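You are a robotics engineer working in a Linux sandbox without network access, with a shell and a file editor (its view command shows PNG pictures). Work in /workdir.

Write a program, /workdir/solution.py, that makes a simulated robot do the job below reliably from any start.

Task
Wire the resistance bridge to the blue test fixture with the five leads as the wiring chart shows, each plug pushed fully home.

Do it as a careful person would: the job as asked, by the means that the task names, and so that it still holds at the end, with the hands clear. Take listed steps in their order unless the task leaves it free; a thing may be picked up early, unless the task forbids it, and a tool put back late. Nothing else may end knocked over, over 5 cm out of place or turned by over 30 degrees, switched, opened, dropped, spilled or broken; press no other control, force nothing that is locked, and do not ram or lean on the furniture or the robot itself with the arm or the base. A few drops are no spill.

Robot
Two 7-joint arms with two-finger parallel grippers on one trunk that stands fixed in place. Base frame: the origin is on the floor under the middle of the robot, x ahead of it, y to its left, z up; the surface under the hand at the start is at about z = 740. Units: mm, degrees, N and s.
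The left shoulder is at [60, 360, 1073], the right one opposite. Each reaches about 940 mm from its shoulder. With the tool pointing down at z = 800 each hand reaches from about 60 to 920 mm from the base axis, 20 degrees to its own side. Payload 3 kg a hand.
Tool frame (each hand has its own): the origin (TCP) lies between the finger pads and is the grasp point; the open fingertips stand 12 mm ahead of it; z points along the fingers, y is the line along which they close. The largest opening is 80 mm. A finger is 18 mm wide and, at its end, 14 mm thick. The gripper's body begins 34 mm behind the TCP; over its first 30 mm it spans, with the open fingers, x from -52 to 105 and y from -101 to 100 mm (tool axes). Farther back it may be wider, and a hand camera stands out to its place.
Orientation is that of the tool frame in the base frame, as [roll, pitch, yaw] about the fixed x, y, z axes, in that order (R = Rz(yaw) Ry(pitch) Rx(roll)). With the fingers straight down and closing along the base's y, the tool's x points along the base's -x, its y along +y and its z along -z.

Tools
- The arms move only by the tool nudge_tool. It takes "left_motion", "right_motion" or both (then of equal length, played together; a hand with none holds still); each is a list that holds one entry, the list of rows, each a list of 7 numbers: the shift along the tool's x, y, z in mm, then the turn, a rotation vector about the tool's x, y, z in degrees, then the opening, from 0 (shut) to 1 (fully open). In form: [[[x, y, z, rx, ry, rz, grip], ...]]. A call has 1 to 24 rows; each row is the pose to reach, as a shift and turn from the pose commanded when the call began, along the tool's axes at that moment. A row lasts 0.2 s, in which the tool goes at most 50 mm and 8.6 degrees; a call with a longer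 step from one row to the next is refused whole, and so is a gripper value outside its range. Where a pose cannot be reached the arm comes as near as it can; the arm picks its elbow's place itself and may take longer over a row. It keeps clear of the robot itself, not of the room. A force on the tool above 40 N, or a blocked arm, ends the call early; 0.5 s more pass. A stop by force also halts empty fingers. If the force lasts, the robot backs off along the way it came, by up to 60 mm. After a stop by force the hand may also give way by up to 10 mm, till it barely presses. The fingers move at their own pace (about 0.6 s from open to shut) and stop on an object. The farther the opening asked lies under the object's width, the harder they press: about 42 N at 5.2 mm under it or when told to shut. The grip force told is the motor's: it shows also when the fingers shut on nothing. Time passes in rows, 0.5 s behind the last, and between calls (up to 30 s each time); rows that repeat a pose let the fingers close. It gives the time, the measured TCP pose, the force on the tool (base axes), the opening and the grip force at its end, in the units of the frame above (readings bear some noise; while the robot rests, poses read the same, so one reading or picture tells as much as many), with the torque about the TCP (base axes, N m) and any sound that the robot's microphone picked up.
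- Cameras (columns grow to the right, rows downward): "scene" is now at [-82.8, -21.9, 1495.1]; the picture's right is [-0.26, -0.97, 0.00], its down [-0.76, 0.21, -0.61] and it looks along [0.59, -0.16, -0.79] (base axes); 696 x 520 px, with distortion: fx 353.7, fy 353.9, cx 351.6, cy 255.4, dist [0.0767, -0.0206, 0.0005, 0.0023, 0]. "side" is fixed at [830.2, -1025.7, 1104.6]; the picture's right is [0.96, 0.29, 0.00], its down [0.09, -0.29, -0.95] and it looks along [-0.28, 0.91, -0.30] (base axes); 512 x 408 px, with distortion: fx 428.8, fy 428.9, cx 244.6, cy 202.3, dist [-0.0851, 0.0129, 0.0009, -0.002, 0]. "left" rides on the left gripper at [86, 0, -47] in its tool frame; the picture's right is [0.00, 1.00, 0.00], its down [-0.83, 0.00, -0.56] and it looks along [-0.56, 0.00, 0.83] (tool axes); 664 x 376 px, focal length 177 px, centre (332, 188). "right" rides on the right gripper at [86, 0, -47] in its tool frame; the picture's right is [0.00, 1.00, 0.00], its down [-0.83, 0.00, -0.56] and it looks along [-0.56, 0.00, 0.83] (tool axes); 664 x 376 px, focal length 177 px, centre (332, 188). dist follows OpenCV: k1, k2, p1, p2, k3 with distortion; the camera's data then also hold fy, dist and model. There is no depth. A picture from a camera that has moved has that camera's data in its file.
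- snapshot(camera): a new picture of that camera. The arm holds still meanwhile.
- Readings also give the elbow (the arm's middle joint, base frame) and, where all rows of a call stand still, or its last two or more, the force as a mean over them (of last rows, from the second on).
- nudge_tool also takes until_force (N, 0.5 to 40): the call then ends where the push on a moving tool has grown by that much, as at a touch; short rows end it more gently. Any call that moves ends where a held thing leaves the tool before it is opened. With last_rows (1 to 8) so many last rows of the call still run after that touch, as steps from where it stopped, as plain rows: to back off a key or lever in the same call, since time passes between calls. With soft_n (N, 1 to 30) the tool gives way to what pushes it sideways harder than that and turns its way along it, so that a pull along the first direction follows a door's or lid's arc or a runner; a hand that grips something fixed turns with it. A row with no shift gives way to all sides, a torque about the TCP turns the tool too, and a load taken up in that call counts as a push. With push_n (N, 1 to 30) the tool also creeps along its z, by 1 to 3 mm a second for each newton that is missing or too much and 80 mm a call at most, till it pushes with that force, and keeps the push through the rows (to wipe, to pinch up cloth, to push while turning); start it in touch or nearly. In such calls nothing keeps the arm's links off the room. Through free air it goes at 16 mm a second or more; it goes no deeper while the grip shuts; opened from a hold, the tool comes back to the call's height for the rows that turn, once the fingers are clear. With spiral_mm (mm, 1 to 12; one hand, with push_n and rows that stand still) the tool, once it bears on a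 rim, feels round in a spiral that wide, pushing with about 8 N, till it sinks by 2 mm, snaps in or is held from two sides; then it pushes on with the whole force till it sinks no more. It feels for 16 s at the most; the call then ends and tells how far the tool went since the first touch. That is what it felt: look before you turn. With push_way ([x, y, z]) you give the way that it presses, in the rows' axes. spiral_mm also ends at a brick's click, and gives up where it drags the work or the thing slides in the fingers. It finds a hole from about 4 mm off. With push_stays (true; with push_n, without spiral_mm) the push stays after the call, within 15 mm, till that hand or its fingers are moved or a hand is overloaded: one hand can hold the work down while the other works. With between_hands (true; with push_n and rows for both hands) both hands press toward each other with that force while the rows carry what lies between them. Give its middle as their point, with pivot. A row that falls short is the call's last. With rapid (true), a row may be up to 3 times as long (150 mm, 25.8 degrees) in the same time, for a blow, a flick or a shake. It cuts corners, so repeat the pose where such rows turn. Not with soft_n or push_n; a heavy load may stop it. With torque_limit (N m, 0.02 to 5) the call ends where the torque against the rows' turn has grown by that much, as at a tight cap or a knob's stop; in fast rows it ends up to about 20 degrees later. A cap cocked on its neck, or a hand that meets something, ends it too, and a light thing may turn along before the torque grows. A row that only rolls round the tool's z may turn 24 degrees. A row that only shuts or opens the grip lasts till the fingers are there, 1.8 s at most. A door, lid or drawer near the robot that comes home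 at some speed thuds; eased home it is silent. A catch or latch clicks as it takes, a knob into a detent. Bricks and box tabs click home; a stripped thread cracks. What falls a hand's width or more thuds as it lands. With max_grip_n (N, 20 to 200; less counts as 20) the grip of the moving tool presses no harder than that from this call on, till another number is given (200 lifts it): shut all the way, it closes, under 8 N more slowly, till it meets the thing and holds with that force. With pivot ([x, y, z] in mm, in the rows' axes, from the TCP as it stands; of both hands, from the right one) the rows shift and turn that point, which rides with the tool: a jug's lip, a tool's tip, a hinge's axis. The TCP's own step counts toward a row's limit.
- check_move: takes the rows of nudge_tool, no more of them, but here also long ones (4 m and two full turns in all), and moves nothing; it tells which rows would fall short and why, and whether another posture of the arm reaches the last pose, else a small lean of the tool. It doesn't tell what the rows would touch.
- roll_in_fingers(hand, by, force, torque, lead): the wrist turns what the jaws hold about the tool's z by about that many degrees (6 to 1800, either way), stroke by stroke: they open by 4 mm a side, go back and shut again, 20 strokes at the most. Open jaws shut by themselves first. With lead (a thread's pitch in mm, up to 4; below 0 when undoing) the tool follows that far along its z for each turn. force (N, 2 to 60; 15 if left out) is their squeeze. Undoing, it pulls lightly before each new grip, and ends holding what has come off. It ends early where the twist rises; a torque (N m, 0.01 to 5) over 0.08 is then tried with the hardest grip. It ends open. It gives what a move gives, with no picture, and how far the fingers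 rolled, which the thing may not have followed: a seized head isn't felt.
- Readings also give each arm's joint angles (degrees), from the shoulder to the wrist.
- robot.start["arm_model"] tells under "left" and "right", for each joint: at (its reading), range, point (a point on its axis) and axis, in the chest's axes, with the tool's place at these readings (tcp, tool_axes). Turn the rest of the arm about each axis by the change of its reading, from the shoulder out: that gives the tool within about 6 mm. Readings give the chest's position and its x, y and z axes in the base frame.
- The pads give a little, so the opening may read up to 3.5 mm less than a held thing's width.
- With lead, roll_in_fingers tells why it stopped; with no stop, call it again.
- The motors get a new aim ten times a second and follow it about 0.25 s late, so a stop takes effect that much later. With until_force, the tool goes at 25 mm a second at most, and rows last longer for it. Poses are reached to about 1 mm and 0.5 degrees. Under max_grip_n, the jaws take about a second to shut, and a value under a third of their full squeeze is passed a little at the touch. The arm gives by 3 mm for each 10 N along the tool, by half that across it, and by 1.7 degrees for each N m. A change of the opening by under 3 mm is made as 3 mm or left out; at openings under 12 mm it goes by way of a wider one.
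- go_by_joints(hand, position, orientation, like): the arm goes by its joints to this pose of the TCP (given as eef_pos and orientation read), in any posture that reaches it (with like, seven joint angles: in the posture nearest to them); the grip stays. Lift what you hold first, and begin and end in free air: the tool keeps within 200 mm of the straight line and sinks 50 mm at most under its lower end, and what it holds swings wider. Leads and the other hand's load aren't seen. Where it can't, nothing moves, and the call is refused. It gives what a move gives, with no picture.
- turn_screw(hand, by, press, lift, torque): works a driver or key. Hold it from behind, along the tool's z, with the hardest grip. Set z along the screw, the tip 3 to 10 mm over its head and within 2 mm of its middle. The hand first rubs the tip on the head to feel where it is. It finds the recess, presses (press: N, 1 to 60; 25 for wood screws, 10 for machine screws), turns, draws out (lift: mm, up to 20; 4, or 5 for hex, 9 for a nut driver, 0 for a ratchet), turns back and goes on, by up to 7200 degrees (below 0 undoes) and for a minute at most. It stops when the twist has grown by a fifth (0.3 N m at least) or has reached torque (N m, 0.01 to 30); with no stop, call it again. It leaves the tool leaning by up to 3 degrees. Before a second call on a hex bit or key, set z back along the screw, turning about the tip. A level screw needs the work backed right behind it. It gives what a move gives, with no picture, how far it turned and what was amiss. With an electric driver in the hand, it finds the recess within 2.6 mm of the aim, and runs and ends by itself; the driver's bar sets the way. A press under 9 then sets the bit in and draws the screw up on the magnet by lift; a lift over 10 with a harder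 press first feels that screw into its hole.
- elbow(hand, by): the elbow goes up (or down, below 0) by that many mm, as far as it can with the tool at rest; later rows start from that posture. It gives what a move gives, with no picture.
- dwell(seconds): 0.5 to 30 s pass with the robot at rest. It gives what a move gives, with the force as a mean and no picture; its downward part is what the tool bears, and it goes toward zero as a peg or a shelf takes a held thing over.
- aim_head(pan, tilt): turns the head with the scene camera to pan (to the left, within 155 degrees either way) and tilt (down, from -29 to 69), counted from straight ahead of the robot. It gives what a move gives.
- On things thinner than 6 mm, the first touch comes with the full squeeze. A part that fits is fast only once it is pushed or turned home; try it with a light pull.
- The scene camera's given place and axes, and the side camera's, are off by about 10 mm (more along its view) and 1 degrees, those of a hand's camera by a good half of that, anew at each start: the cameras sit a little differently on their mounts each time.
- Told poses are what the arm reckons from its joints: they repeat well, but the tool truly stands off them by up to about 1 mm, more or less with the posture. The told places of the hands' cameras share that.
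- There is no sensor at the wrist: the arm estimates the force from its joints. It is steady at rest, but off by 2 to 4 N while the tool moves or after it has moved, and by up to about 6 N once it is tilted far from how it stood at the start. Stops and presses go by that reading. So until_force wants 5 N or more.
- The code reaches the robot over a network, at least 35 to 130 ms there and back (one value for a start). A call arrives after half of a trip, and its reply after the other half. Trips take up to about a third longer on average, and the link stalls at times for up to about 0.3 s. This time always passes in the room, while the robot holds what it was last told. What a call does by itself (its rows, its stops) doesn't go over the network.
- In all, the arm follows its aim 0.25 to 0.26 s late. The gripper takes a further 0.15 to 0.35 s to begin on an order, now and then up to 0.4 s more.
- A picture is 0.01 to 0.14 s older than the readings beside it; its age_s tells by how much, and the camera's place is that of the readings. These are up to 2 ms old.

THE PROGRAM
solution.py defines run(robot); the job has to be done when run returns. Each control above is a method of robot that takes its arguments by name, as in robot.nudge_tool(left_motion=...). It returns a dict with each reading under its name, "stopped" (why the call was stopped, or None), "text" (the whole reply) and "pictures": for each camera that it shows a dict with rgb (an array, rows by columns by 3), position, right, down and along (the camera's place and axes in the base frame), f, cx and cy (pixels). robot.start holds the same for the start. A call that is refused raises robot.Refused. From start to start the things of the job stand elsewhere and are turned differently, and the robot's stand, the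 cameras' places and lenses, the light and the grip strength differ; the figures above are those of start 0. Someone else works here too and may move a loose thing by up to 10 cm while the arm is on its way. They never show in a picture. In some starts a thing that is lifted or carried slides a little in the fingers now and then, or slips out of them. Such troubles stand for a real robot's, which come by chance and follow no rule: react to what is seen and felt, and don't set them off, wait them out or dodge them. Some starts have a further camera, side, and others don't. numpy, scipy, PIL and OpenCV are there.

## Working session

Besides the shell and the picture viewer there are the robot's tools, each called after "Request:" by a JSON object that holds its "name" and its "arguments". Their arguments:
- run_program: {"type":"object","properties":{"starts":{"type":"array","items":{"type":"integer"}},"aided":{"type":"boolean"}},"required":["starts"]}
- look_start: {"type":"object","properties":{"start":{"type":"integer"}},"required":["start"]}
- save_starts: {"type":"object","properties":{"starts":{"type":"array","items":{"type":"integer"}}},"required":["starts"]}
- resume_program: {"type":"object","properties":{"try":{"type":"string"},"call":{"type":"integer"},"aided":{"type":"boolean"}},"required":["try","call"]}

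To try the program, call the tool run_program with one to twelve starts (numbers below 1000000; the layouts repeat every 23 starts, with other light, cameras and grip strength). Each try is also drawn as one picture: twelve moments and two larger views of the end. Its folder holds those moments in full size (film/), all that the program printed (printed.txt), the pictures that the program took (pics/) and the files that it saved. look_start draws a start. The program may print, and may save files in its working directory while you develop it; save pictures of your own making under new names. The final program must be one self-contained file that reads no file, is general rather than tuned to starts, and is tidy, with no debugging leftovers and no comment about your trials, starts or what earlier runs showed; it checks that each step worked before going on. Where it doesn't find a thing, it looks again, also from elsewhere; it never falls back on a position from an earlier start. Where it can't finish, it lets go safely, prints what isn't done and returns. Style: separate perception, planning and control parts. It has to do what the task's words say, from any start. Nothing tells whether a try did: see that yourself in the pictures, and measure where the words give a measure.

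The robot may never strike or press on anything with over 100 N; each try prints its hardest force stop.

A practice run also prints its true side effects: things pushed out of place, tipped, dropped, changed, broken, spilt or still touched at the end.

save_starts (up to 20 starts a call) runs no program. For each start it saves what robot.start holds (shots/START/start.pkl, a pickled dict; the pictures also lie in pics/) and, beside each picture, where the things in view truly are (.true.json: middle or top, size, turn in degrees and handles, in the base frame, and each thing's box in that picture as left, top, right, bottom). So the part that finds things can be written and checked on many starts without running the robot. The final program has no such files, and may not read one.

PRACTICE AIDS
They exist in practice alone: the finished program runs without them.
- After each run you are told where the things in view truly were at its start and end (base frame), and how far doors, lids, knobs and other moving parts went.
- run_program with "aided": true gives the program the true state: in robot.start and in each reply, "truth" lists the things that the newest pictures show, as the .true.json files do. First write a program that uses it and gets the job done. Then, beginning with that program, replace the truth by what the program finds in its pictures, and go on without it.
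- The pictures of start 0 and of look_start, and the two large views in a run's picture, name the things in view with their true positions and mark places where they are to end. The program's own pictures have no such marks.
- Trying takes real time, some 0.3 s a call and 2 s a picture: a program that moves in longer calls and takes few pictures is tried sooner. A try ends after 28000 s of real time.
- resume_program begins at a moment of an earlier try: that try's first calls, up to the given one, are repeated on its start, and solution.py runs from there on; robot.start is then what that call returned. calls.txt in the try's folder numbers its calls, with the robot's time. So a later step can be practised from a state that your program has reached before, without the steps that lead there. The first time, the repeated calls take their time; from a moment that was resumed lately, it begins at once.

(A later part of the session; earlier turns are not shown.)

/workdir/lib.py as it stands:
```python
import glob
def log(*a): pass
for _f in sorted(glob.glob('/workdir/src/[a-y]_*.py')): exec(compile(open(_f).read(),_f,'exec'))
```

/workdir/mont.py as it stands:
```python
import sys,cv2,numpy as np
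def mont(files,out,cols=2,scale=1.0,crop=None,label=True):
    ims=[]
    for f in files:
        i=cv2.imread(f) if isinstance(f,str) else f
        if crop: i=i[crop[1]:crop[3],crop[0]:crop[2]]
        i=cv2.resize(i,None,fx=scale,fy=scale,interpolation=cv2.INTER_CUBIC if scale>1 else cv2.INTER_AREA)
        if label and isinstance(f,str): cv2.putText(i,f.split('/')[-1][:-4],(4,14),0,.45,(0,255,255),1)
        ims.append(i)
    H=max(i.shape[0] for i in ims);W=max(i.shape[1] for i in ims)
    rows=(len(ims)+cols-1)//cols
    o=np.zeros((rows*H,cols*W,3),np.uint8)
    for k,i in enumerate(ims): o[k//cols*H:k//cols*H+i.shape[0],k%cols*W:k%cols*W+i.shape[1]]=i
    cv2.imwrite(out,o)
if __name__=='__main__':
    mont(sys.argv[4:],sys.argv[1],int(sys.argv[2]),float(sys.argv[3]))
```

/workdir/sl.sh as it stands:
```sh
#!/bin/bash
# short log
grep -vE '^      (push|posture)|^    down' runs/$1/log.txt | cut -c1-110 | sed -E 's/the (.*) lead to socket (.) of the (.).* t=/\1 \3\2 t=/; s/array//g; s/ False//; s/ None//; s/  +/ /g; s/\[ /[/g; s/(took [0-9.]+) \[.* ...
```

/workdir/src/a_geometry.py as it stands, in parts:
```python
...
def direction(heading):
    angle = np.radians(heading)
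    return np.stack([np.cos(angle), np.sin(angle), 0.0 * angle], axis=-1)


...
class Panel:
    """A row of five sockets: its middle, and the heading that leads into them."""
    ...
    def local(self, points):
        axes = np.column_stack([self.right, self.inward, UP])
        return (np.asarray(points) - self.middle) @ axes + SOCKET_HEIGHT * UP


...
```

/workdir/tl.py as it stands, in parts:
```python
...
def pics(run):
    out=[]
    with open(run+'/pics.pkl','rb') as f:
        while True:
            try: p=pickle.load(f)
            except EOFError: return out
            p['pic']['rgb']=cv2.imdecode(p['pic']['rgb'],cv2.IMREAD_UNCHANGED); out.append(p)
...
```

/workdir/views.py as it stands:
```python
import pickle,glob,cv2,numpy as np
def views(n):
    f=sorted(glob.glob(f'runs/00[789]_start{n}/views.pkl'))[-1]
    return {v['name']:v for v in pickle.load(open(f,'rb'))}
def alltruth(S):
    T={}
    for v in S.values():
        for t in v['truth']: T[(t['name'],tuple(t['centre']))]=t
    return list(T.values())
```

Request:
{"name": "run_program", "arguments": {"starts": [132,128,115,118,137,129,120,135,124,121,123,117], "aided": true}}

```text
start 132: the program ran to its end; ended at 1180 s after 698 calls; force stops 0; side effects: none; picture: runs/020_start132/film.png
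truly, at the start (base frame, mm): blue test lead middle [590.0, -299.0, 744.0]; blue banana plug middle [402.0, -142.0, 746.0], turned 29.0 degrees; blue banana plug middle [799.0, -436.0, 746.0], turned 43.0 degrees; red test lead middle [556.0, -251.0, 742.0]; red banana plug middle [379.0, -65.0, 746.0], turned 41.0 degrees; red banana plug middle [726.0, -442.0, 746.0], turned 43.0 degrees; black test lead middle [563.0, -191.0, 742.0]; black banana plug middle [381.0, -9.0, 746.0], turned 45.0 degrees; black banana plug middle [745.0, -371.0, 746.0], turned 46.0 degrees; yellow test lead middle [582.0, -147.0, 742.0]; yellow banana plug middle [391.0, 25.0, 746.0], turned 48.0 degrees; yellow banana plug middle [772.0, -318.0, 746.0], turned 48.0 degrees; green test lead middle [662.0, -71.0, 742.0]; green banana plug middle [509.0, 135.0, 747.0], turned 37.0 degrees; green banana plug middle [814.0, -277.0, 746.0], turned 37.0 degrees; resistance bridge middle [643.0, 47.0, 792.0], turned -45.0 degrees
truly, at the end (base frame, mm): blue test lead middle [605.0, -186.0, 758.0]; blue banana plug middle [615.0, -12.0, 780.0], turned -53.0 degrees; blue banana plug middle [779.0, -192.0, 780.0], turned 136.0 degrees; red test lead middle [566.0, -109.0, 763.0]; red banana plug middle [539.0, 89.0, 780.0], turned -53.0 degrees; red banana plug middle [748.0, -164.0, 780.0], turned 136.0 degrees; black test lead middle [629.0, -211.0, 757.0]; black banana plug middle [639.0, -46.0, 780.0], turned -53.0 degrees; black banana plug middle [809.0, -221.0, 780.0], turned 136.0 degrees; yellow test lead middle [553.0, -122.0, 754.0]; yellow banana plug middle [565.0, 56.0, 780.0], turned -54.0 degrees; yellow banana plug middle [718.0, -135.0, 780.0], turned 136.0 degrees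; green test lead middle [649.0, -169.0, 768.0]; green banana plug middle [589.0, 21.0, 780.0], turned -54.0 degrees; green banana plug middle [839.0, -251.0, 780.0], turned -44.0 degrees; test fixture middle [840.0, -130.0, 785.0], turned -44.0 degrees
the green lead to socket 3 of the bridge: the lead is caught, or has slipped
the red lead to socket 1 of the bridge: the plug didn't go home

start 128: the program ran to its end; ended at 909 s after 545 calls; force stops 0; side effects: none; picture: runs/020_start128/film.png
truly, at the start (base frame, mm): blue test lead middle [485.0, -138.0, 742.0]; blue banana plug middle [309.0, 49.0, 746.0], turned 43.0 degrees; blue banana plug middle [661.0, -324.0, 746.0], turned 43.0 degrees; red test lead middle [518.0, -111.0, 742.0]; red banana plug middle [340.0, 74.0, 746.0], turned 44.0 degrees; red banana plug middle [696.0, -295.0, 746.0], turned 44.0 degrees; black test lead middle [554.0, -93.0, 742.0]; black banana plug middle [377.0, 93.0, 746.0], turned 44.0 degrees; black banana plug middle [732.0, -278.0, 746.0], turned 44.0 degrees; yellow test lead middle [578.0, -59.0, 742.0]; yellow banana plug middle [396.0, 123.0, 746.0], turned 45.0 degrees; yellow banana plug middle [759.0, -240.0, 746.0], turned 45.0 degrees; green test lead middle [671.0, -21.0, 742.0]; green banana plug middle [472.0, 141.0, 746.0], turned 51.0 degrees; green banana plug middle [869.0, -184.0, 746.0], turned 51.0 degrees; resistance bridge middle [608.0, 153.0, 792.0], turned -45.0 degrees
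truly, at the end (base frame, mm): blue test lead middle [558.0, -80.0, 763.0]; blue banana plug middle [576.0, 61.0, 780.0], turned -45.0 degrees; blue banana plug middle [743.0, -82.0, 780.0], turned 133.0 degrees; red test lead middle [526.0, -40.0, 765.0]; red banana plug middle [487.0, 150.0, 780.0], turned -45.0 degrees; red banana plug middle [713.0, -52.0, 780.0], turned 133.0 degrees; black test lead middle [592.0, -125.0, 757.0]; black banana plug middle [606.0, 31.0, 780.0], turned -45.0 degrees; black banana plug middle [770.0, -114.0, 780.0], turned 133.0 degrees; yellow test lead middle [523.0, -51.0, 758.0]; yellow banana plug middle [517.0, 121.0, 780.0], turned -46.0 degrees; yellow banana plug middle [685.0, -21.0, 780.0], turned 133.0 degrees; green test lead middle [602.0, -99.0, 755.0]; green banana plug middle [546.0, 90.0, 780.0], turned -45.0 degrees; green banana plug middle [799.0, -144.0, 780.0], turned 133.0 degrees; resistance bridge middle [608.0, 153.0, 792.0], turned -45.0 degrees

start 115: the program ran to its end; ended at 1457 s after 848 calls; force stops 1, the hardest at 40 N; side effects: none; picture: runs/020_start115/film.png
truly, at the start (base frame, mm): blue test lead middle [515.0, -334.0, 742.0]; blue banana plug middle [340.0, -147.0, 746.0], turned 43.0 degrees; blue banana plug middle [690.0, -522.0, 746.0], turned 43.0 degrees; red test lead middle [503.0, -242.0, 742.0]; red banana plug middle [311.0, -71.0, 746.0], turned 48.0 degrees; red banana plug middle [694.0, -412.0, 746.0], turned 48.0 degrees; black test lead middle [607.0, -281.0, 744.0]; black banana plug middle [436.0, -99.0, 746.0], turned 32.0 degrees; black banana plug middle [799.0, -446.0, 746.0], turned 41.0 degrees; yellow test lead middle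 [542.0, -223.0, 743.0]; yellow banana plug middle [347.0, -57.0, 746.0], turned 50.0 degrees; yellow banana plug middle [746.0, -373.0, 747.0], turned 67.0 degrees; green test lead middle [642.0, -186.0, 742.0]; green banana plug middle [471.0, 5.0, 746.0], turned 42.0 degrees; green banana plug middle [813.0, -377.0, 746.0], turned 42.0 degrees; resistance bridge middle [608.0, 11.0, 792.0], turned -45.0 degrees
truly, at the end (base frame, mm): blue test lead middle [551.0, -222.0, 759.0]; blue banana plug middle [577.0, -80.0, 780.0], turned -45.0 degrees; blue banana plug middle [728.0, -226.0, 780.0], turned 129.0 degrees; red test lead middle [526.0, -185.0, 762.0]; red banana plug middle [489.0, 9.0, 780.0], turned -44.0 degrees; red banana plug middle [701.0, -193.0, 780.0], turned 129.0 degrees; black test lead middle [585.0, -251.0, 756.0]; black banana plug middle [607.0, -109.0, 780.0], turned -45.0 degrees; black banana plug middle [755.0, -258.0, 780.0], turned 129.0 degrees; yellow test lead middle [546.0, -197.0, 767.0]; yellow banana plug middle [518.0, -21.0, 780.0], turned 136.0 degrees; yellow banana plug middle [675.0, -160.0, 780.0], turned -51.0 degrees; green test lead middle [580.0, -240.0, 762.0]; green banana plug middle [548.0, -50.0, 780.0], turned 136.0 degrees; green banana plug middle [780.0, -291.0, 780.0], turned -52.0 degrees; resistance bridge middle [609.0, 12.0, 792.0], turned -45.0 degrees
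the black lead to socket 5 of the bridge: a finger stands on another lead
the yellow lead to socket 1 of the fixture: a finger stands on another lead
the green lead to socket 3 of the bridge: there is no way to take it just now

start 118: the program ran to its end; ended at 1474 s after 818 calls; force stops 2, the hardest at 40 N; side effects: none; picture: runs/020_start118/film.png
truly, at the start (base frame, mm): blue test lead middle [563.0, -154.0, 742.0]; blue banana plug middle [371.0, 15.0, 746.0], turned 49.0 degrees; blue banana plug middle [756.0, -323.0, 746.0], turned 49.0 degrees; red test lead middle [659.0, -172.0, 742.0]; red banana plug middle [464.0, -5.0, 746.0], turned 49.0 degrees; red banana plug middle [853.0, -340.0, 746.0], turned 49.0 degrees; black test lead middle [750.0, -74.0, 742.0]; black banana plug middle [567.0, 106.0, 746.0], turned 45.0 degrees; black banana plug middle [933.0, -254.0, 746.0], turned 45.0 degrees; yellow test lead middle [618.0, -43.0, 742.0]; yellow banana plug middle [430.0, 132.0, 746.0], turned 47.0 degrees; yellow banana plug middle [805.0, -218.0, 746.0], turned 47.0 degrees; green test lead middle [660.0, -14.0, 742.0]; green banana plug middle [486.0, 174.0, 746.0], turned 43.0 degrees; green banana plug middle [834.0, -203.0, 746.0], turned 43.0 degrees; resistance bridge middle [679.0, 153.0, 792.0], turned -45.0 degrees
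truly, at the end (base frame, mm): blue test lead middle [632.0, -80.0, 761.0]; blue banana plug middle [644.0, 76.0, 780.0], turned -51.0 degrees; blue banana plug middle [772.0, -103.0, 780.0], turned 132.0 degrees; red test lead middle [617.0, -34.0, 766.0]; red banana plug middle [563.0, 172.0, 780.0], turned -49.0 degrees; red banana plug middle [744.0, -71.0, 780.0], turned 132.0 degrees; black test lead middle [656.0, -135.0, 756.0]; black banana plug middle [670.0, 43.0, 780.0], turned -51.0 degrees; black banana plug middle [799.0, -134.0, 780.0], turned 132.0 degrees; yellow test lead middle [551.0, -26.0, 757.0]; yellow banana plug middle [590.0, 140.0, 780.0], turned -50.0 degrees; yellow banana plug middle [716.0, -40.0, 780.0], turned 132.0 degrees; green test lead middle [636.0, -75.0, 763.0]; green banana plug middle [616.0, 108.0, 780.0], turned 130.0 degrees; green banana plug middle [826.0, -166.0, 780.0], turned -49.0 degrees; test fixture middle [837.0, -45.0, 785.0], turned -48.0 degrees
the yellow lead to socket 1 of the fixture: a finger stands on another lead
the yellow lead to socket 1 of the fixture: a finger stands on another lead
the red lead to socket 1 of the bridge: the plug didn't go home
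the green lead to socket 5 of the fixture: a finger stands on another lead

start 137: the program ran to its end; ended at 1151 s after 662 calls; force stops 0; side effects: none; picture: runs/020_start137/film.png
truly, at the start (base frame, mm): blue test lead middle [578.0, -153.0, 742.0]; blue banana plug middle [394.0, 25.0, 746.0], turned 46.0 degrees; blue banana plug middle [763.0, -332.0, 746.0], turned 46.0 degrees; red test lead middle [599.0, -130.0, 742.0]; red banana plug middle [413.0, 47.0, 746.0], turned 46.0 degrees; red banana plug middle [785.0, -306.0, 746.0], turned 46.0 degrees; black test lead middle [660.0, -139.0, 742.0]; black banana plug middle [476.0, 40.0, 746.0], turned 46.0 degrees; black banana plug middle [843.0, -319.0, 746.0], turned 46.0 degrees; yellow test lead middle [667.0, -86.0, 742.0]; yellow banana plug middle [489.0, 99.0, 746.0], turned 44.0 degrees; yellow banana plug middle [845.0, -271.0, 746.0], turned 44.0 degrees; green test lead middle [761.0, -93.0, 742.0]; green banana plug middle [585.0, 93.0, 746.0], turned 43.0 degrees; green banana plug middle [937.0, -280.0, 746.0], turned 43.0 degrees; resistance bridge middle [714.0, 117.0, 792.0], turned -45.0 degrees
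truly, at the end (base frame, mm): blue test lead middle [644.0, -140.0, 757.0]; blue banana plug middle [682.0, 26.0, 780.0], turned -45.0 degrees; blue banana plug middle [801.0, -139.0, 780.0], turned 135.0 degrees; red test lead middle [604.0, -84.0, 758.0]; red banana plug middle [593.0, 116.0, 780.0], turned -45.0 degrees; red banana plug middle [771.0, -110.0, 780.0], turned 135.0 degrees; black test lead middle [672.0, -168.0, 756.0]; black banana plug middle [712.0, -3.0, 780.0], turned -45.0 degrees; black banana plug middle [830.0, -169.0, 780.0], turned 135.0 degrees; yellow test lead middle [615.0, -93.0, 765.0]; yellow banana plug middle [623.0, 86.0, 780.0], turned 135.0 degrees; yellow banana plug middle [742.0, -80.0, 780.0], turned 135.0 degrees; green test lead middle [678.0, -143.0, 756.0]; green banana plug middle [652.0, 56.0, 780.0], turned -45.0 degrees; green banana plug middle [861.0, -198.0, 780.0], turned 135.0 degrees; test fixture middle [862.0, -77.0, 785.0], turned -45.0 degrees
the green lead to socket 3 of the bridge: the lead is caught

start 129: the program ran to its end; ended at 910 s after 531 calls; force stops 0; side effects: none; picture: runs/020_start129/film.png
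truly, at the start (base frame, mm): blue test lead middle [633.0, -318.0, 743.0]; blue banana plug middle [415.0, -194.0, 746.0], turned 75.0 degrees; blue banana plug middle [826.0, -487.0, 746.0], turned 47.0 degrees; red test lead middle [559.0, -273.0, 742.0]; red banana plug middle [395.0, -76.0, 746.0], turned 42.0 degrees; red banana plug middle [724.0, -470.0, 746.0], turned 40.0 degrees; black test lead middle [658.0, -274.0, 742.0]; black banana plug middle [472.0, -97.0, 746.0], turned 46.0 degrees; black banana plug middle [843.0, -451.0, 746.0], turned 46.0 degrees; yellow test lead middle [616.0, -187.0, 742.0]; yellow banana plug middle [441.0, 1.0, 746.0], turned 43.0 degrees; yellow banana plug middle [791.0, -375.0, 746.0], turned 43.0 degrees; green test lead middle [660.0, -148.0, 742.0]; green banana plug middle [470.0, 24.0, 746.0], turned 48.0 degrees; green banana plug middle [850.0, -321.0, 746.0], turned 48.0 degrees
truly, at the end (base frame, mm): blue test lead middle [649.0, -250.0, 757.0]; blue banana plug middle [646.0, -81.0, 780.0], turned -45.0 degrees; blue banana plug middle [801.0, -235.0, 780.0], turned 130.0 degrees; red test lead middle [582.0, -175.0, 762.0]; red banana plug middle [558.0, 9.0, 780.0], turned -45.0 degrees; red banana plug middle [775.0, -202.0, 780.0], turned 130.0 degrees; black test lead middle [665.0, -281.0, 757.0]; black banana plug middle [677.0, -110.0, 780.0], turned -45.0 degrees; black banana plug middle [828.0, -267.0, 780.0], turned 130.0 degrees; yellow test lead middle [578.0, -187.0, 756.0]; yellow banana plug middle [587.0, -21.0, 780.0], turned -45.0 degrees; yellow banana plug middle [748.0, -170.0, 780.0], turned 130.0 degrees; green test lead middle [660.0, -248.0, 761.0]; green banana plug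 middle [618.0, -50.0, 780.0], turned -45.0 degrees; green banana plug middle [855.0, -300.0, 780.0], turned 130.0 degrees; resistance bridge middle [679.0, 11.0, 792.0], turned -45.0 degrees
the green lead to socket 5 of the fixture: the lead is caught

start 120: the program ran to its end; ended at 1404 s after 830 calls; force stops 0; side effects: none; picture: runs/020_start120/film.png
truly, at the start (base frame, mm): blue test lead middle [585.0, -184.0, 742.0]; blue banana plug middle [397.0, -9.0, 746.0], turned 47.0 degrees; blue banana plug middle [773.0, -358.0, 746.0], turned 47.0 degrees; red test lead middle [631.0, -157.0, 742.0]; red banana plug middle [442.0, 16.0, 746.0], turned 47.0 degrees; red banana plug middle [820.0, -330.0, 746.0], turned 47.0 degrees; black test lead middle [584.0, -72.0, 742.0]; black banana plug middle [400.0, 107.0, 746.0], turned 46.0 degrees; black banana plug middle [767.0, -251.0, 746.0], turned 46.0 degrees; yellow test lead middle [619.0, -27.0, 743.0]; yellow banana plug middle [428.0, 143.0, 746.0], turned 47.0 degrees; yellow banana plug middle [831.0, -166.0, 747.0], turned 70.0 degrees; green test lead middle [697.0, -71.0, 742.0]; green banana plug middle [538.0, 130.0, 746.0], turned 38.0 degrees; green banana plug middle [857.0, -272.0, 746.0], turned 42.0 degrees; resistance bridge middle [679.0, 153.0, 792.0], turned -45.0 degrees
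truly, at the end (base frame, mm): blue test lead middle [622.0, -104.0, 762.0]; blue banana plug middle [648.0, 64.0, 780.0], turned -46.0 degrees; blue banana plug middle [777.0, -86.0, 780.0], turned 126.0 degrees; red test lead middle [582.0, -35.0, 759.0]; red banana plug middle [560.0, 154.0, 780.0], turned -45.0 degrees; red banana plug middle [753.0, -51.0, 780.0], turned 126.0 degrees; black test lead middle [622.0, -73.0, 762.0]; black banana plug middle [677.0, 34.0, 780.0], turned -46.0 degrees; black banana plug middle [802.0, -119.0, 780.0], turned 125.0 degrees; yellow test lead middle [559.0, -19.0, 759.0]; yellow banana plug middle [589.0, 123.0, 780.0], turned -46.0 degrees; yellow banana plug middle [729.0, -17.0, 780.0], turned 126.0 degrees; green test lead middle [637.0, -97.0, 755.0]; green banana plug middle [618.0, 93.0, 780.0], turned -46.0 degrees; green banana plug middle [827.0, -153.0, 780.0], turned 126.0 degrees; test fixture middle [848.0, -34.0, 785.0], turned -54.0 degrees
the yellow lead to socket 1 of the fixture: the lead is caught
the yellow lead to socket 1 of the fixture: a finger stands on another lead
the black lead to socket 4 of the fixture: no single plug is between the fingers
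the black lead to socket 4 of the fixture: no single plug is between the fingers
the black lead to socket 4 of the fixture: a finger stands on another lead
the red lead to socket 1 of the bridge: a finger stands on another lead
the yellow lead to socket 1 of the fixture: a finger stands on another lead
the yellow lead to socket 1 of the fixture: the lead is caught, or has slipped

start 135: the program ran to its end; ended at 1185 s after 699 calls; force stops 0; side effects: none; picture: runs/020_start135/film.png
truly, at the start (base frame, mm): blue test lead middle [479.0, -191.0, 742.0]; blue banana plug middle [297.0, -11.0, 746.0], turned 45.0 degrees; blue banana plug middle [662.0, -371.0, 746.0], turned 45.0 degrees; red test lead middle [528.0, -194.0, 742.0]; red banana plug middle [347.0, -13.0, 746.0], turned 45.0 degrees; red banana plug middle [709.0, -376.0, 746.0], turned 45.0 degrees; black test lead middle [532.0, -151.0, 742.0]; black banana plug middle [348.0, 27.0, 746.0], turned 46.0 degrees; black banana plug middle [715.0, -330.0, 746.0], turned 46.0 degrees; yellow test lead middle [669.0, -137.0, 743.0]; yellow banana plug middle [452.0, 0.0, 747.0], turned 61.0 degrees; yellow banana plug middle [882.0, -280.0, 746.0], turned 56.0 degrees; green test lead middle [570.0, -87.0, 742.0]; green banana plug middle [383.0, 88.0, 746.0], turned 47.0 degrees; green banana plug middle [757.0, -262.0, 746.0], turned 47.0 degrees; resistance bridge middle [608.0, 82.0, 792.0], turned -45.0 degrees
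truly, at the end (base frame, mm): blue test lead middle [560.0, -160.0, 765.0]; blue banana plug middle [576.0, -10.0, 780.0], turned -45.0 degrees; blue banana plug middle [737.0, -166.0, 780.0], turned 140.0 degrees; red test lead middle [524.0, -118.0, 765.0]; red banana plug middle [487.0, 80.0, 780.0], turned -45.0 degrees; red banana plug middle [704.0, -139.0, 780.0], turned 140.0 degrees; black test lead middle [599.0, -205.0, 758.0]; black banana plug middle [605.0, -39.0, 780.0], turned -45.0 degrees; black banana plug middle [769.0, -193.0, 780.0], turned 141.0 degrees; yellow test lead middle [530.0, -130.0, 760.0]; yellow banana plug middle [517.0, 50.0, 780.0], turned 135.0 degrees; yellow banana plug middle [672.0, -113.0, 780.0], turned 141.0 degrees; green test lead middle [603.0, -165.0, 758.0]; green banana plug middle [546.0, 20.0, 780.0], turned -45.0 degrees; green banana plug middle [801.0, -220.0, 780.0], turned 140.0 degrees; resistance bridge middle [608.0, 82.0, 792.0], turned -45.0 degrees
the yellow lead to socket 1 of the fixture: the lead is caught
the green lead to socket 5 of the fixture: the lead is caught
the blue lead to socket 3 of the fixture: no single plug is between the fingers
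the green lead to socket 5 of the fixture: a finger stands on another lead

start 124: the program ran to its end; ended at 1041 s after 651 calls; force stops 5, the hardest at 47 N; side effects: none; picture: runs/020_start124/film.png
truly, at the start (base frame, mm): blue test lead middle [565.0, -228.0, 742.0]; blue banana plug middle [380.0, -50.0, 746.0], turned 46.0 degrees; blue banana plug middle [750.0, -406.0, 746.0], turned 46.0 degrees; red test lead middle [570.0, -166.0, 742.0]; red banana plug middle [394.0, 21.0, 746.0], turned 43.0 degrees; red banana plug middle [746.0, -352.0, 746.0], turned 43.0 degrees; black test lead middle [712.0, -186.0, 742.0]; black banana plug middle [599.0, 42.0, 746.0], turned 28.0 degrees; black banana plug middle [846.0, -402.0, 746.0], turned 30.0 degrees; yellow test lead middle [609.0, -125.0, 743.0]; yellow banana plug middle [424.0, 52.0, 746.0], turned 47.0 degrees; yellow banana plug middle [798.0, -298.0, 747.0], turned 51.0 degrees; green test lead middle [657.0, -86.0, 743.0]; green banana plug middle [481.0, 98.0, 747.0], turned 41.0 degrees; green banana plug middle [825.0, -278.0, 747.0], turned 34.0 degrees; resistance bridge middle [679.0, 82.0, 792.0], turned -45.0 degrees
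truly, at the end (base frame, mm): blue test lead middle [618.0, -161.0, 760.0]; blue banana plug middle [670.0, -2.0, 780.0], turned -41.0 degrees; blue banana plug middle [775.0, -162.0, 780.0], turned 127.0 degrees; red test lead middle [576.0, -112.0, 760.0]; red banana plug middle [575.0, 80.0, 780.0], turned -40.0 degrees; red banana plug middle [750.0, -129.0, 780.0], turned 126.0 degrees; black test lead middle [647.0, -190.0, 757.0]; black banana plug middle [702.0, -29.0, 780.0], turned -41.0 degrees; black banana plug middle [800.0, -196.0, 780.0], turned 127.0 degrees; yellow test lead middle [575.0, -112.0, 760.0]; yellow banana plug middle [606.0, 53.0, 780.0], turned -42.0 degrees; yellow banana plug middle [725.0, -96.0, 780.0], turned 127.0 degrees; green test lead middle [644.0, -171.0, 758.0]; green banana plug middle [638.0, 25.0, 780.0], turned -38.0 degrees; green banana plug middle [825.0, -230.0, 780.0], turned 127.0 degrees; test fixture middle [845.0, -111.0, 785.0], turned -54.0 degrees
the black lead to socket 5 of the bridge: the lead is caught
the black lead to socket 5 of the bridge: the plug didn't go home
the black lead to socket 5 of the bridge: the plug didn't go home
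the yellow lead to socket 1 of the fixture: there is no way to take it just now
the red lead to socket 1 of the bridge: the plug didn't go home

start 121: the program ran to its end; ended at 1235 s after 727 calls; force stops 0; side effects: none; picture: runs/020_start121/film.png
truly, at the start (base frame, mm): blue test lead middle [492.0, -82.0, 742.0]; blue banana plug middle [296.0, 84.0, 746.0], turned 50.0 degrees; blue banana plug middle [687.0, -248.0, 746.0], turned 50.0 degrees; red test lead middle [524.0, -42.0, 742.0]; red banana plug middle [343.0, 140.0, 746.0], turned 45.0 degrees; red banana plug middle [705.0, -223.0, 746.0], turned 45.0 degrees; black test lead middle [619.0, -52.0, 743.0]; black banana plug middle [421.0, 111.0, 746.0], turned 51.0 degrees; black banana plug middle [820.0, -211.0, 746.0], turned 50.0 degrees; yellow test lead middle [571.0, 14.0, 742.0]; yellow banana plug middle [396.0, 193.0, 746.0], turned 59.0 degrees; yellow banana plug middle [713.0, -198.0, 746.0], turned 39.0 degrees; green test lead middle [594.0, 54.0, 742.0]; green banana plug middle [421.0, 243.0, 746.0], turned 43.0 degrees; green banana plug middle [768.0, -135.0, 746.0], turned 43.0 degrees; resistance bridge middle [608.0, 223.0, 792.0], turned -45.0 degrees
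truly, at the end (base frame, mm): blue test lead middle [560.0, -24.0, 760.0]; blue banana plug middle [579.0, 133.0, 780.0], turned -45.0 degrees; blue banana plug middle [716.0, -18.0, 780.0], turned 135.0 degrees; red test lead middle [510.0, 27.0, 759.0]; red banana plug middle [488.0, 220.0, 780.0], turned -44.0 degrees; red banana plug middle [686.0, 12.0, 780.0], turned 135.0 degrees; black test lead middle [585.0, -62.0, 755.0]; black banana plug middle [608.0, 103.0, 780.0], turned -44.0 degrees; black banana plug middle [745.0, -48.0, 780.0], turned 135.0 degrees; yellow test lead middle [533.0, 8.0, 760.0]; yellow banana plug middle [518.0, 191.0, 780.0], turned -45.0 degrees; yellow banana plug middle [657.0, 42.0, 780.0], turned 135.0 degrees; green test lead middle [581.0, -31.0, 759.0]; green banana plug middle [548.0, 162.0, 780.0], turned -44.0 degrees; green banana plug middle [775.0, -77.0, 780.0], turned 135.0 degrees; test fixture middle [778.0, 44.0, 785.0], turned -45.0 degrees
the green lead to socket 5 of the fixture: the lead is caught
the green lead to socket 5 of the fixture: a finger stands on another lead

start 123: the program ran to its end; ended at 1501 s after 818 calls; force stops 0; side effects: none; picture: runs/020_start123/film.png
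truly, at the start (base frame, mm): blue test lead middle [588.0, -228.0, 742.0]; blue banana plug middle [402.0, -51.0, 746.0], turned 46.0 degrees; blue banana plug middle [773.0, -406.0, 746.0], turned 46.0 degrees; red test lead middle [590.0, -166.0, 742.0]; red banana plug middle [408.0, 15.0, 746.0], turned 45.0 degrees; red banana plug middle [772.0, -347.0, 746.0], turned 45.0 degrees; black test lead middle [688.0, -233.0, 745.0]; black banana plug middle [514.0, -55.0, 746.0], turned 35.0 degrees; black banana plug middle [905.0, -364.0, 746.0], turned 59.0 degrees; yellow test lead middle [612.0, -143.0, 742.0]; yellow banana plug middle [434.0, 41.0, 746.0], turned 47.0 degrees; yellow banana plug middle [794.0, -322.0, 746.0], turned 54.0 degrees; green test lead middle [678.0, -106.0, 742.0]; green banana plug middle [503.0, 81.0, 746.0], turned 43.0 degrees; green banana plug middle [853.0, -293.0, 746.0], turned 43.0 degrees; resistance bridge middle [679.0, 82.0, 792.0], turned -45.0 degrees
truly, at the end (base frame, mm): blue test lead middle [616.0, -175.0, 757.0]; blue banana plug middle [647.0, -9.0, 780.0], turned -45.0 degrees; blue banana plug middle [776.0, -169.0, 780.0], turned 135.0 degrees; red test lead middle [574.0, -117.0, 757.0]; red banana plug middle [557.0, 79.0, 780.0], turned -45.0 degrees; red banana plug middle [746.0, -140.0, 780.0], turned 135.0 degrees; black test lead middle [639.0, -175.0, 759.0]; black banana plug middle [676.0, -39.0, 780.0], turned 135.0 degrees; black banana plug middle [805.0, -199.0, 780.0], turned -45.0 degrees; yellow test lead middle [578.0, -130.0, 761.0]; yellow banana plug middle [588.0, 50.0, 780.0], turned 136.0 degrees; yellow banana plug middle [717.0, -109.0, 780.0], turned -45.0 degrees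; green test lead middle [650.0, -179.0, 758.0]; green banana plug middle [617.0, 20.0, 780.0], turned -45.0 degrees; green banana plug middle [836.0, -228.0, 780.0], turned 135.0 degrees; test fixture middle [838.0, -107.0, 785.0], turned -45.0 degrees
the black lead to socket 5 of the bridge: a finger stands on another lead
the black lead to socket 5 of the bridge: a finger stands on another lead
the yellow lead to socket 1 of the fixture: a finger stands on another lead
the yellow lead to socket 1 of the fixture: a finger stands on another lead

start 117: the program ran to its end; ended at 764 s after 473 calls; force stops 0; side effects: none; picture: runs/020_start117/film.png
truly, at the start (base frame, mm): blue test lead middle [531.0, -196.0, 742.0]; blue banana plug middle [345.0, -20.0, 746.0], turned 47.0 degrees; blue banana plug middle [718.0, -372.0, 746.0], turned 47.0 degrees; red test lead middle [547.0, -133.0, 742.0]; red banana plug middle [368.0, 51.0, 746.0], turned 44.0 degrees; red banana plug middle [726.0, -317.0, 746.0], turned 44.0 degrees; black test lead middle [586.0, -121.0, 742.0]; black banana plug middle [405.0, 60.0, 746.0], turned 45.0 degrees; black banana plug middle [768.0, -302.0, 746.0], turned 45.0 degrees; yellow test lead middle [613.0, -84.0, 742.0]; yellow banana plug middle [433.0, 99.0, 746.0], turned 45.0 degrees; yellow banana plug middle [793.0, -267.0, 746.0], turned 45.0 degrees; green test lead middle [677.0, -67.0, 742.0]; green banana plug middle [493.0, 111.0, 746.0], turned 46.0 degrees; green banana plug middle [862.0, -245.0, 746.0], turned 46.0 degrees; resistance bridge middle [643.0, 117.0, 792.0], turned -45.0 degrees
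truly, at the end (base frame, mm): blue test lead middle [598.0, -113.0, 762.0]; blue banana plug middle [611.0, 26.0, 780.0], turned -45.0 degrees; blue banana plug middle [781.0, -108.0, 780.0], turned 138.0 degrees; red test lead middle [564.0, -74.0, 764.0]; red banana plug middle [523.0, 115.0, 780.0], turned -45.0 degrees; red banana plug middle [750.0, -80.0, 780.0], turned 138.0 degrees; black test lead middle [636.0, -159.0, 756.0]; black banana plug middle [641.0, -4.0, 780.0], turned -45.0 degrees; black banana plug middle [812.0, -137.0, 780.0], turned 138.0 degrees; yellow test lead middle [556.0, -83.0, 756.0]; yellow banana plug middle [552.0, 85.0, 780.0], turned -45.0 degrees; yellow banana plug middle [719.0, -52.0, 780.0], turned 138.0 degrees; green test lead middle [641.0, -126.0, 757.0]; green banana plug middle [581.0, 55.0, 780.0], turned -45.0 degrees; green banana plug middle [843.0, -165.0, 780.0], turned 138.0 degrees; resistance bridge middle [643.0, 117.0, 792.0], turned -45.0 degrees
```

```bash
cd /workdir && cat > chk.py <<'E'
from tl import *
NAMES=('resistance bridge','test fixture')
for run in sorted(r for a in sys.argv[1:] for r in glob.glob('runs/'+a+'*')):
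    R=pics(run); first={}; last={}; pl={}
    for i,p in enumerate(R):
        for t in p['truth']:
            if t['name'] in NAMES: first.setdefault(t['name'],t); last[t['name']]=t
    s=run[5:]
    for n,name in enumerate(NAMES):
        t=last[name]; P=Panel(np.array([*t['centre'][:2],780.])-75*direction(t['yaw']+90),t['yaw']+90)
        got={}
        for p in R[-4:]:
            for q in p['truth']:
                if 'banana' in q['name']:
                    l=P.local(np.array(q['centre']))
                    if abs(l[0])<100 and l[1]>-40 and l[2]>30: got[int(round(l[0]/42))+2]=(q['name'][:3],l[1])
        s+=' | d=%2.0f %+3.0f° '%(np.linalg.norm(np.subtract(t['centre'],first[name]['centre'])),t['yaw']-first[name]['yaw'])+' '.join('%s%.0f'%(got[k][0],got[k][1]) if k in got else '???' for k in range(5))
    print(s,open(run+'/log.txt').read().split()[-1])
E
python chk.py 020; for r in 115 118 124; do grep -n -iE "over 40|40 N|overload" runs/020_start$r/calls.txt | cut -c1-200; done; head -c 1500 runs/020_start124/calls.txt
```

```text
020_start115 | d= 1  +0° red-12 yel-13 gre-12 blu-13 bla-12 | d= 0  +0° yel-12 red-13 blu-12 bla-12 gre-13 2520
020_start117 | d= 0  +0° red-11 yel-12 gre-13 blu-12 bla-12 | d= 0  +0° yel-11 red-11 blu-11 bla-12 gre-12 1383
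020_start118 | d=11  -5° red-12 yel-12 gre-12 blu-12 bla-13 | d= 1  +0° yel-12 red-12 blu-12 bla-13 gre-14 2662
020_start120 | d= 3  -1° red-13 yel-13 gre-13 blu-12 bla-12 | d= 0  +0° yel-11 red-12 blu-13 bla-12 gre-12 2382
020_start121 | d= 1  +1° red-12 yel-12 gre-12 blu-11 bla-13 | d= 0  +0° yel-12 red-13 blu-13 bla-13 gre-13 2329
020_start123 | d= 0  +0° red-13 yel-12 gre-13 blu-12 bla-13 | d= 0  +0° yel-12 red-13 blu-13 bla-13 gre-12 2532
020_start124 | d=19  +5° red-11 yel-12 gre-13 blu-13 bla-13 | d= 1  -1° yel-13 red-12 blu-12 bla-11 gre-11 1812
020_start128 | d= 0  +0° red-13 yel-12 gre-13 blu-13 bla-13 | d=26  +1° yel-12 red-13 blu-11 bla-13 gre-13 1627
020_start129 | d= 0  +0° red-12 yel-13 gre-11 blu-13 bla-12 | d= 0  +0° yel-12 red-12 blu-13 bla-13 gre-14 1521
020_start132 | d=31  -8° red-12 yel-11 gre-13 blu-12 bla-13 | d= 3  +2° yel-13 red-13 blu-12 bla-12 gre-13 2050
020_start135 | d= 0  +0° red-12 yel-12 gre-13 blu-13 bla-13 | d= 0  +0° yel-13 red-12 blu-12 bla-12 gre-12 2041
020_start137 | d= 1  +0° red-12 yel-12 gre-13 blu-13 bla-12 | d= 0  +0° yel-12 red-13 blu-12 bla-13 gre-11 1963
1 2.6 s nudge_tool
2 5.2 s nudge_tool
3 7.9 s go_by_joints
4 9.6 s nudge_tool
5 9.7 s snapshot
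6 10.8 s elbow
7 12.6 s nudge_tool
8 12.7 s snapshot
9 14.6 s nudge_tool
10 14.6 s snapshot
11 17.0 s nudge_tool
12 17.1 s snapshot
13 19.5 s nudge_tool
14 19.6 s snapshot
15 20.6 s elbow
16 22.8 s nudge_tool
17 22.9 s snapshot
18 24.9 s nudge_tool
19 25.2 s snapshot
20 28.1 s nudge_tool
21 28.2 s snapshot
22 32.1 s nudge_tool
23 32.1 s snapshot
24 34.0 s nudge_tool
25 34.1 s snapshot
26 35.9 s nudge_tool
27 36.0 s snapshot
28 37.9 s nudge_tool
29 38.0 s snapshot
30 44.3 s nudge_tool
31 44.4 s snapshot
32 49.2 s nudge_tool
33 52.5 s nudge_tool
34 55.8 s nudge_tool
35 58.4 s nudge_tool
36 61.0 s nudge_tool
37 62.5 s nudge_tool
38 63.5 s nudge_tool
39 65.5 s nudge_tool
40 66.9 s nudge_tool
41 67.7 s nudge_tool
42 70.9 s nudge_tool
43 74.1 s nudge_tool
44 77.3 s nudge_tool
45 77.4 s snapshot
46 79.2 s nudge_tool
47 79.3 s snapshot
48 81.1 s nudge_tool
49 81.2 s snapshot
50 83.4 s nudge_tool
51 83.5 s snapshot
52 89.2 s nudge_tool
53 89.2 s snapshot
54 94.4 s nudge_tool
55 97.0 s nudge_tool
56 99.5 s nudge_tool
57 103.3 s nudge_tool
58 104.3 s nudge_tool
59 106.5 s nudge_tool
60 107.5 s elbow
61 110.9 s nudge_tool
62 111.0 s snapshot
63 112.8 s nudge_tool
64 112.8 s snapshot
65 114.7 s nudge_tool
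66 114.8 s snapshot
67 117.3 s nudge_tool
68 117.4 s snapshot
69 124.2 s nudge_tool
70 124.3 s snapshot
71 126.9 s nudge_tool
72 127.0 s snapshot
73 129.6 s nudge_tool
74 132.2 s nudge_tool
75 
```

```bash
cd /workdir && ./sl.sh 020_start124 | head -12 | cut -c1-900; grep -h -B1 -A8 "^unhook" runs/020_start1{32,28}/log.txt | cut -c1-130
```

```text
mount [0.1 0.1 0.6] [1.9 -3.9 -5.4] [[625.2, 28.7, 779.4], 45.1, [782.9, -156.2, 779.4], 
#p12 c29 black b5 t=38|plug [-27.2, -10.5], 120, '0.67'|rake 8.3 beh 78 hd -134 lean -46 [47.7 -21.4] [47.7, -110. ], -134|raked [51.5 50.7 -0.3] [-7.3 -8.2 9.6] stopped in row 5 right hand: the force on the tool changed by as|MISHAP the lead is caught
#p17 c51 black b5 t=83|plug [-30.6, -16.2], 112, '0.68'|rake 7.9 beh 78 hd 45 lean 26 [41.9 -34.2] [41.9, -110. ], 45|raked [-0.1 -0.4 0.2] [1.7 -0.7 0.5]
#p22 c68 black b5 t=117|plug [-32.2, -93.4], 120, '0.77'|measure 0.77 -> 0.83 dip -5.2 lift 0.1|insert 5.9 beh 7 hd 100 lean 26 [-25.4 -95.2]|took 11.9 z0.4|follow 0 0.72 [0.2 -0. ] 0.0|enter 0.0 [0.7 -0.4 -0.6]|spiral [-0.6 10. -4.7] sank|rock -7.4:9.2|rock -4.9:13.6|rock -9.9:16.3|rock -2.4:16.7|rock -12.4:19.2|rock -7.4:21.2|left in [24.2 24.5 0.1]|MISHAP the plug didn't go home
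#p25 c125 black b5 t=206|follow 0 0.82 [7.8 6.8] 3.7|reseat|rock 2.5:14.7|rock -2.5:16.|rock 5.0:18.3|rock -5.0:20.6|rock 0.0:24.2|left in [22.7 26.1 0.1]|MISHAP the plug didn't go home
#p26 c161 black b5 t=250|follow 0 0.83 [3.9 5. ] 2.5|reseat|rock 7.6:11.2|rock 10.1:13.|rock 5.1:15. 
#p31 c202 yellow f1 t=299|plug [350.9, -110.9], -32, '0.90'|MISHAP there is no way to take it just now
#p36 c214 yellow f1 t=313|plug [351.7, -111.8], -32, '0.90'|shift 9.0 beh 178 hd -51 lean 0 [176.3 -135.2] [159.8, -146.3], -50|took 2.3 z
#p41 c240 yellow f1 t=367|plug [333.2, -130.6], -26, '0.89'|measure 0.89 -> 0.90 dip 2.8 lift 2.7|insert 5.8 hd -26 lean 21 [323.8 -134. ]|took 11.9 z-0.4|follow 1 0.85 [0.3 0. ] 0.0|enter 0.0 [-0.4 2.4 -0.1]|spiral [0.3 8.9 -5.7] sank|rock -8.3:8.1 
#p48 c282 blue b4 t=442|plug [-118.7, -229.8], 136, '0.86'|measure 0.86 -> 0.87 dip -0.7 lift 0.9|insert 0.0 hd 136 lean 26 [-108.7 -229.7]|took 11.6 z0.4|follow 0 0.87 [1.8 1.7] 0.6|enter 0.0 [-0.3 11.7 -0.3]
#p55 c321 red f2 t=505|plug [355.6, -185. ], -47, '0.91'|measure 0.91 -> 0.91 dip -1.8 lift 1.0|insert 1.3 hd -47 lean 26 [345.6 -184.6]|took 11.6 z-0.1|follow 1 0.84 [-0.3 0.4] -0.3|enter 0.0 [0. 12.9 -0.2]
#p62 c362 green b3 t=572|plug [-121.9, -85.9], 105, '0.85'|measure 0.85 -> 0.84 dip 0.0 lift 0.0|insert 1.6 beh 7 hd 85 lean 26 [-115.8 -89.4]|took 11.8 z0.3|follow 0 0.81 [-0.2 -0.4] 0.0|enter 0.0 [-0.1 7.3 -0.1]
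      push [18.8 -0.1 -0.3] [12.   1.  -1.6] 11.5 0.0 -0.1 SNAP
unhook {'green': (0, -1)}
#p54 c289 the yellow lead to socket 2 of the bridge t=460
    follow 0 0.86 [-0.1  0. ] 0.0
    down [-0.1  0.1  0.3] [0.  0.6 1.2] False [-78.6 -66.1 117.3 118.4 109.2  43.4 -73. ]
    step [ 0.6  2.2 12.8] [  6.3   1.1 -21.3] 11.5 None
    step [-1.6 29.2 14.7] [-15.1  -5.  -11.4] 11.5 None
    step [-1.9 27.7  5.3] [-12.6  -6.4  -2.5] 11.8 None
    follow 0 0.82 [-0.3  0.5] -2.8
#p60 c312 the green lead to socket 3 of the bridge t=497
--
      push [15.6  0.  -0.2] [13.6  2.5  1.3] 11.7 0.3 -0.6 SNAP
unhook {'green': (1, 1)}
#p52 c269 the blue lead to socket 3 of the fixture t=446
    follow 1 0.86 [-0.7  0. ] -0.3
    down [-0.2  0.1 -0.1] [ 0.9 -0.9  0. ] False [-107.3  -72.4  117.5   98.8  103.6   51.4  -76.5]
    step [0.3 1.6 7.1] [  4.9   1.3 -20.5] 11.7 None
    step [ 1.8 28.7 10.1] [-14.6  -1.4 -13. ] 11.7 None
    step [ 1.9 27.2  1.3] [-14.4  -1.5  -3.5] 11.7 None
    follow 1 0.86 [-0.6 -0.9] 0.3
#p58 c293 the green lead to socket 3 of the bridge t=484
```

```bash
cd /workdir && cat > tr.sh <<'E'
#!/bin/bash
# tr.sh run '#pNN' : compact push trace
awk -v s="$2 " 'index($0,s)==1{f=1;print;next} /^#/{f=0} f' runs/$1/log.txt | grep -E "^#|push|rock|enter|spiral|took|left|insert|measure" | sed -E 's/\[ +/[/g; s/ +/ /g; s/ \]/]/g; s/ push \[(\S+) \S+ (\S+)\] \[(\S+) (\S+) (\S+)\] .*/\1:\3,\4,\5/; s/(rock \S+) .*/\n\1/' | tr '\n' ' ' | sed 's/ rock/\n  rock/g'; echo
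E
chmod +x tr.sh; for r in 132 118 124; do for p in $(./sl.sh 020_start$r | grep -E "go home|reseat" | grep "red b1" | cut -d' ' -f1); do ./tr.sh 020_start$r $p; done; done
```

```text
#p100 c529 the red lead to socket 1 of the bridge t=918  measure 0.89 -> 0.89 dip -1.1 lift 0.6 [0.3 -0.4]  insert 0.0 beh 10 hd 137 lean 26 op 25 [-50.3 -189.1] None  took 11.5 [-0.2 -0.7 -0.2]  enter 0.0 [0.3 9. 0.3] aim 0.8 False 9.:3.2,-2.1,-1. 9.1:5.8,-1.2,-0.6 9.4:9.7,-1.2,0.3 11.8:6.7,-0.9,0.6 12.7:6.7,-0.8,0.9 13.5:7.8,-0.4,1.3 13.7:9.7,-0.4,1.5 14.3:13.5,-0.5,1.4 14.5:14.8,-0.6,1.5 15.3:18.3,-0.9,2.1  
  rock 2.5 15.9:18.2,-1.,3.8  
  rock -2.5 17.6:15.7,0.7,0.8 19.4:16.6,1.1,0.5 19.4:19.5,1.9,1.9  
  rock 5.0 20.7:18.6,2.3,4.4  
  rock -5.0  
  rock 0.0 23.:16.3,3.5,-0.5 23.8:17.5,4.7,-0.4 25.5:17.4,5.3,-1.3  left in [27.2 21.9 0.] 
#p103 c579 the red lead to socket 1 of the bridge t=994  
  rock -1.3 12.5:4.3,-0.2,1.1 12.5:4.4,0.,1. 12.5:9.2,0.,1.7 12.5:14.,-0.,2.5 13.2:16.,0.3,2.7 14.3:15.9,0.1,2.8 
#p118 c566 the red lead to socket 1 of the bridge t=1007  measure 0.82 -> 0.84 dip -1.8 lift 0.9 [0.4 -0.5]  insert 5.0 beh 13 hd 127 lean 26 op 20 [12.1 -178.6] None  took 11.9 [0.4 0.3 0.2]  enter 0.0 [-0.1 5.4 0.4] aim -1.2 False  spiral [-0.2 11.4 0.2] it sank and bears a False 11.3:5.8,-0.6,-0.6 11.4:9.,0.2,-0.3 11.4:14.,0.1,0.6 11.9:17.,-0.2,0.9 13.1:18.9,0.8,1.3  
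  rock 2.5 13.6:20.,1.,1.4  
  rock -2.5 15.3:16.7,1.1,-1.1 15.3:19.3,1.4,-0.4  
  rock 5.0 17.2:16.1,4.9,4.2 17.6:20.8,4.5,4.5  
  rock -5.0 20.2:15.4,4.3,-2.3 20.9:16.1,4.1,-1.4 22.9:15.3,5.4,-1.2  
  rock 0.0 23.3:17.3,5.6,-0.9 24.4:18.7,6.7,-0. 25.6:20.1,6.3,-0.1  left in [25.7 23.6 0.1] 
#p121 c615 the red lead to socket 1 of the bridge t=1084 13.3:3.1,1.6,0.2 13.4:7.8,1.1,0.8 13.3:11.2,1.7,1.5 13.4:15.5,1.2,2.3 14.9:16.1,1.5,2.3 
#p91 c539 the red lead to socket 1 of the bridge t=868  measure 0.84 -> 0.84 dip -1.2 lift 0.5 [0.1 0.]  insert 0.0 beh 10 hd 100 lean 26 op 25 [-80. -176.1] None  took 11.8 [0.4 0.1 0.3]  enter 0.0 [-0.1 7.9 -0.3] aim -0.3 False 7.9:1.,0.1,0.9 8.:5.3,1.1,1.4 8.4:6.4,1.2,1.6 9.6:7.6,0.5,1.2 10.6:7.6,0.5,0.9 11.5:8.1,0.6,1.4 12.2:10.8,1.9,2.4 12.2:12.6,2.4,2.8 12.7:15.2,2.,3. 13.2:17.3,2.9,3.6  
  rock 2.5 13.5:17.9,2.9,3.2  
  rock -2.5 15.5:18.1,1.3,1.8  
  rock 5.0 15.8:21.4,4.9,7.8  
  rock -5.0  
  rock 0.0 18.1:19.7,2.8,1.4 19.7:19.7,3.2,3.9 20.4:19.1,3.3,4. 22.1:18.9,4.7,4.2 23.6:18.4,4.5,2.6 23.7:21.1,5.5,3.2 25.2:19.7,4.8,2.2  left in [21.5 27.4 0.] 
#p94 c587 the red lead to socket 1 of the bridge t=941 12.5:2.2,2.2,-0.1 12.5:6.9,3.3,-0.1 12.5:9.4,2.9,-0.1 12.5:14.,4.,-0.1 13.3:16.3,4.7,0.2 14.5:16.7,4.4,-0.3 
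```

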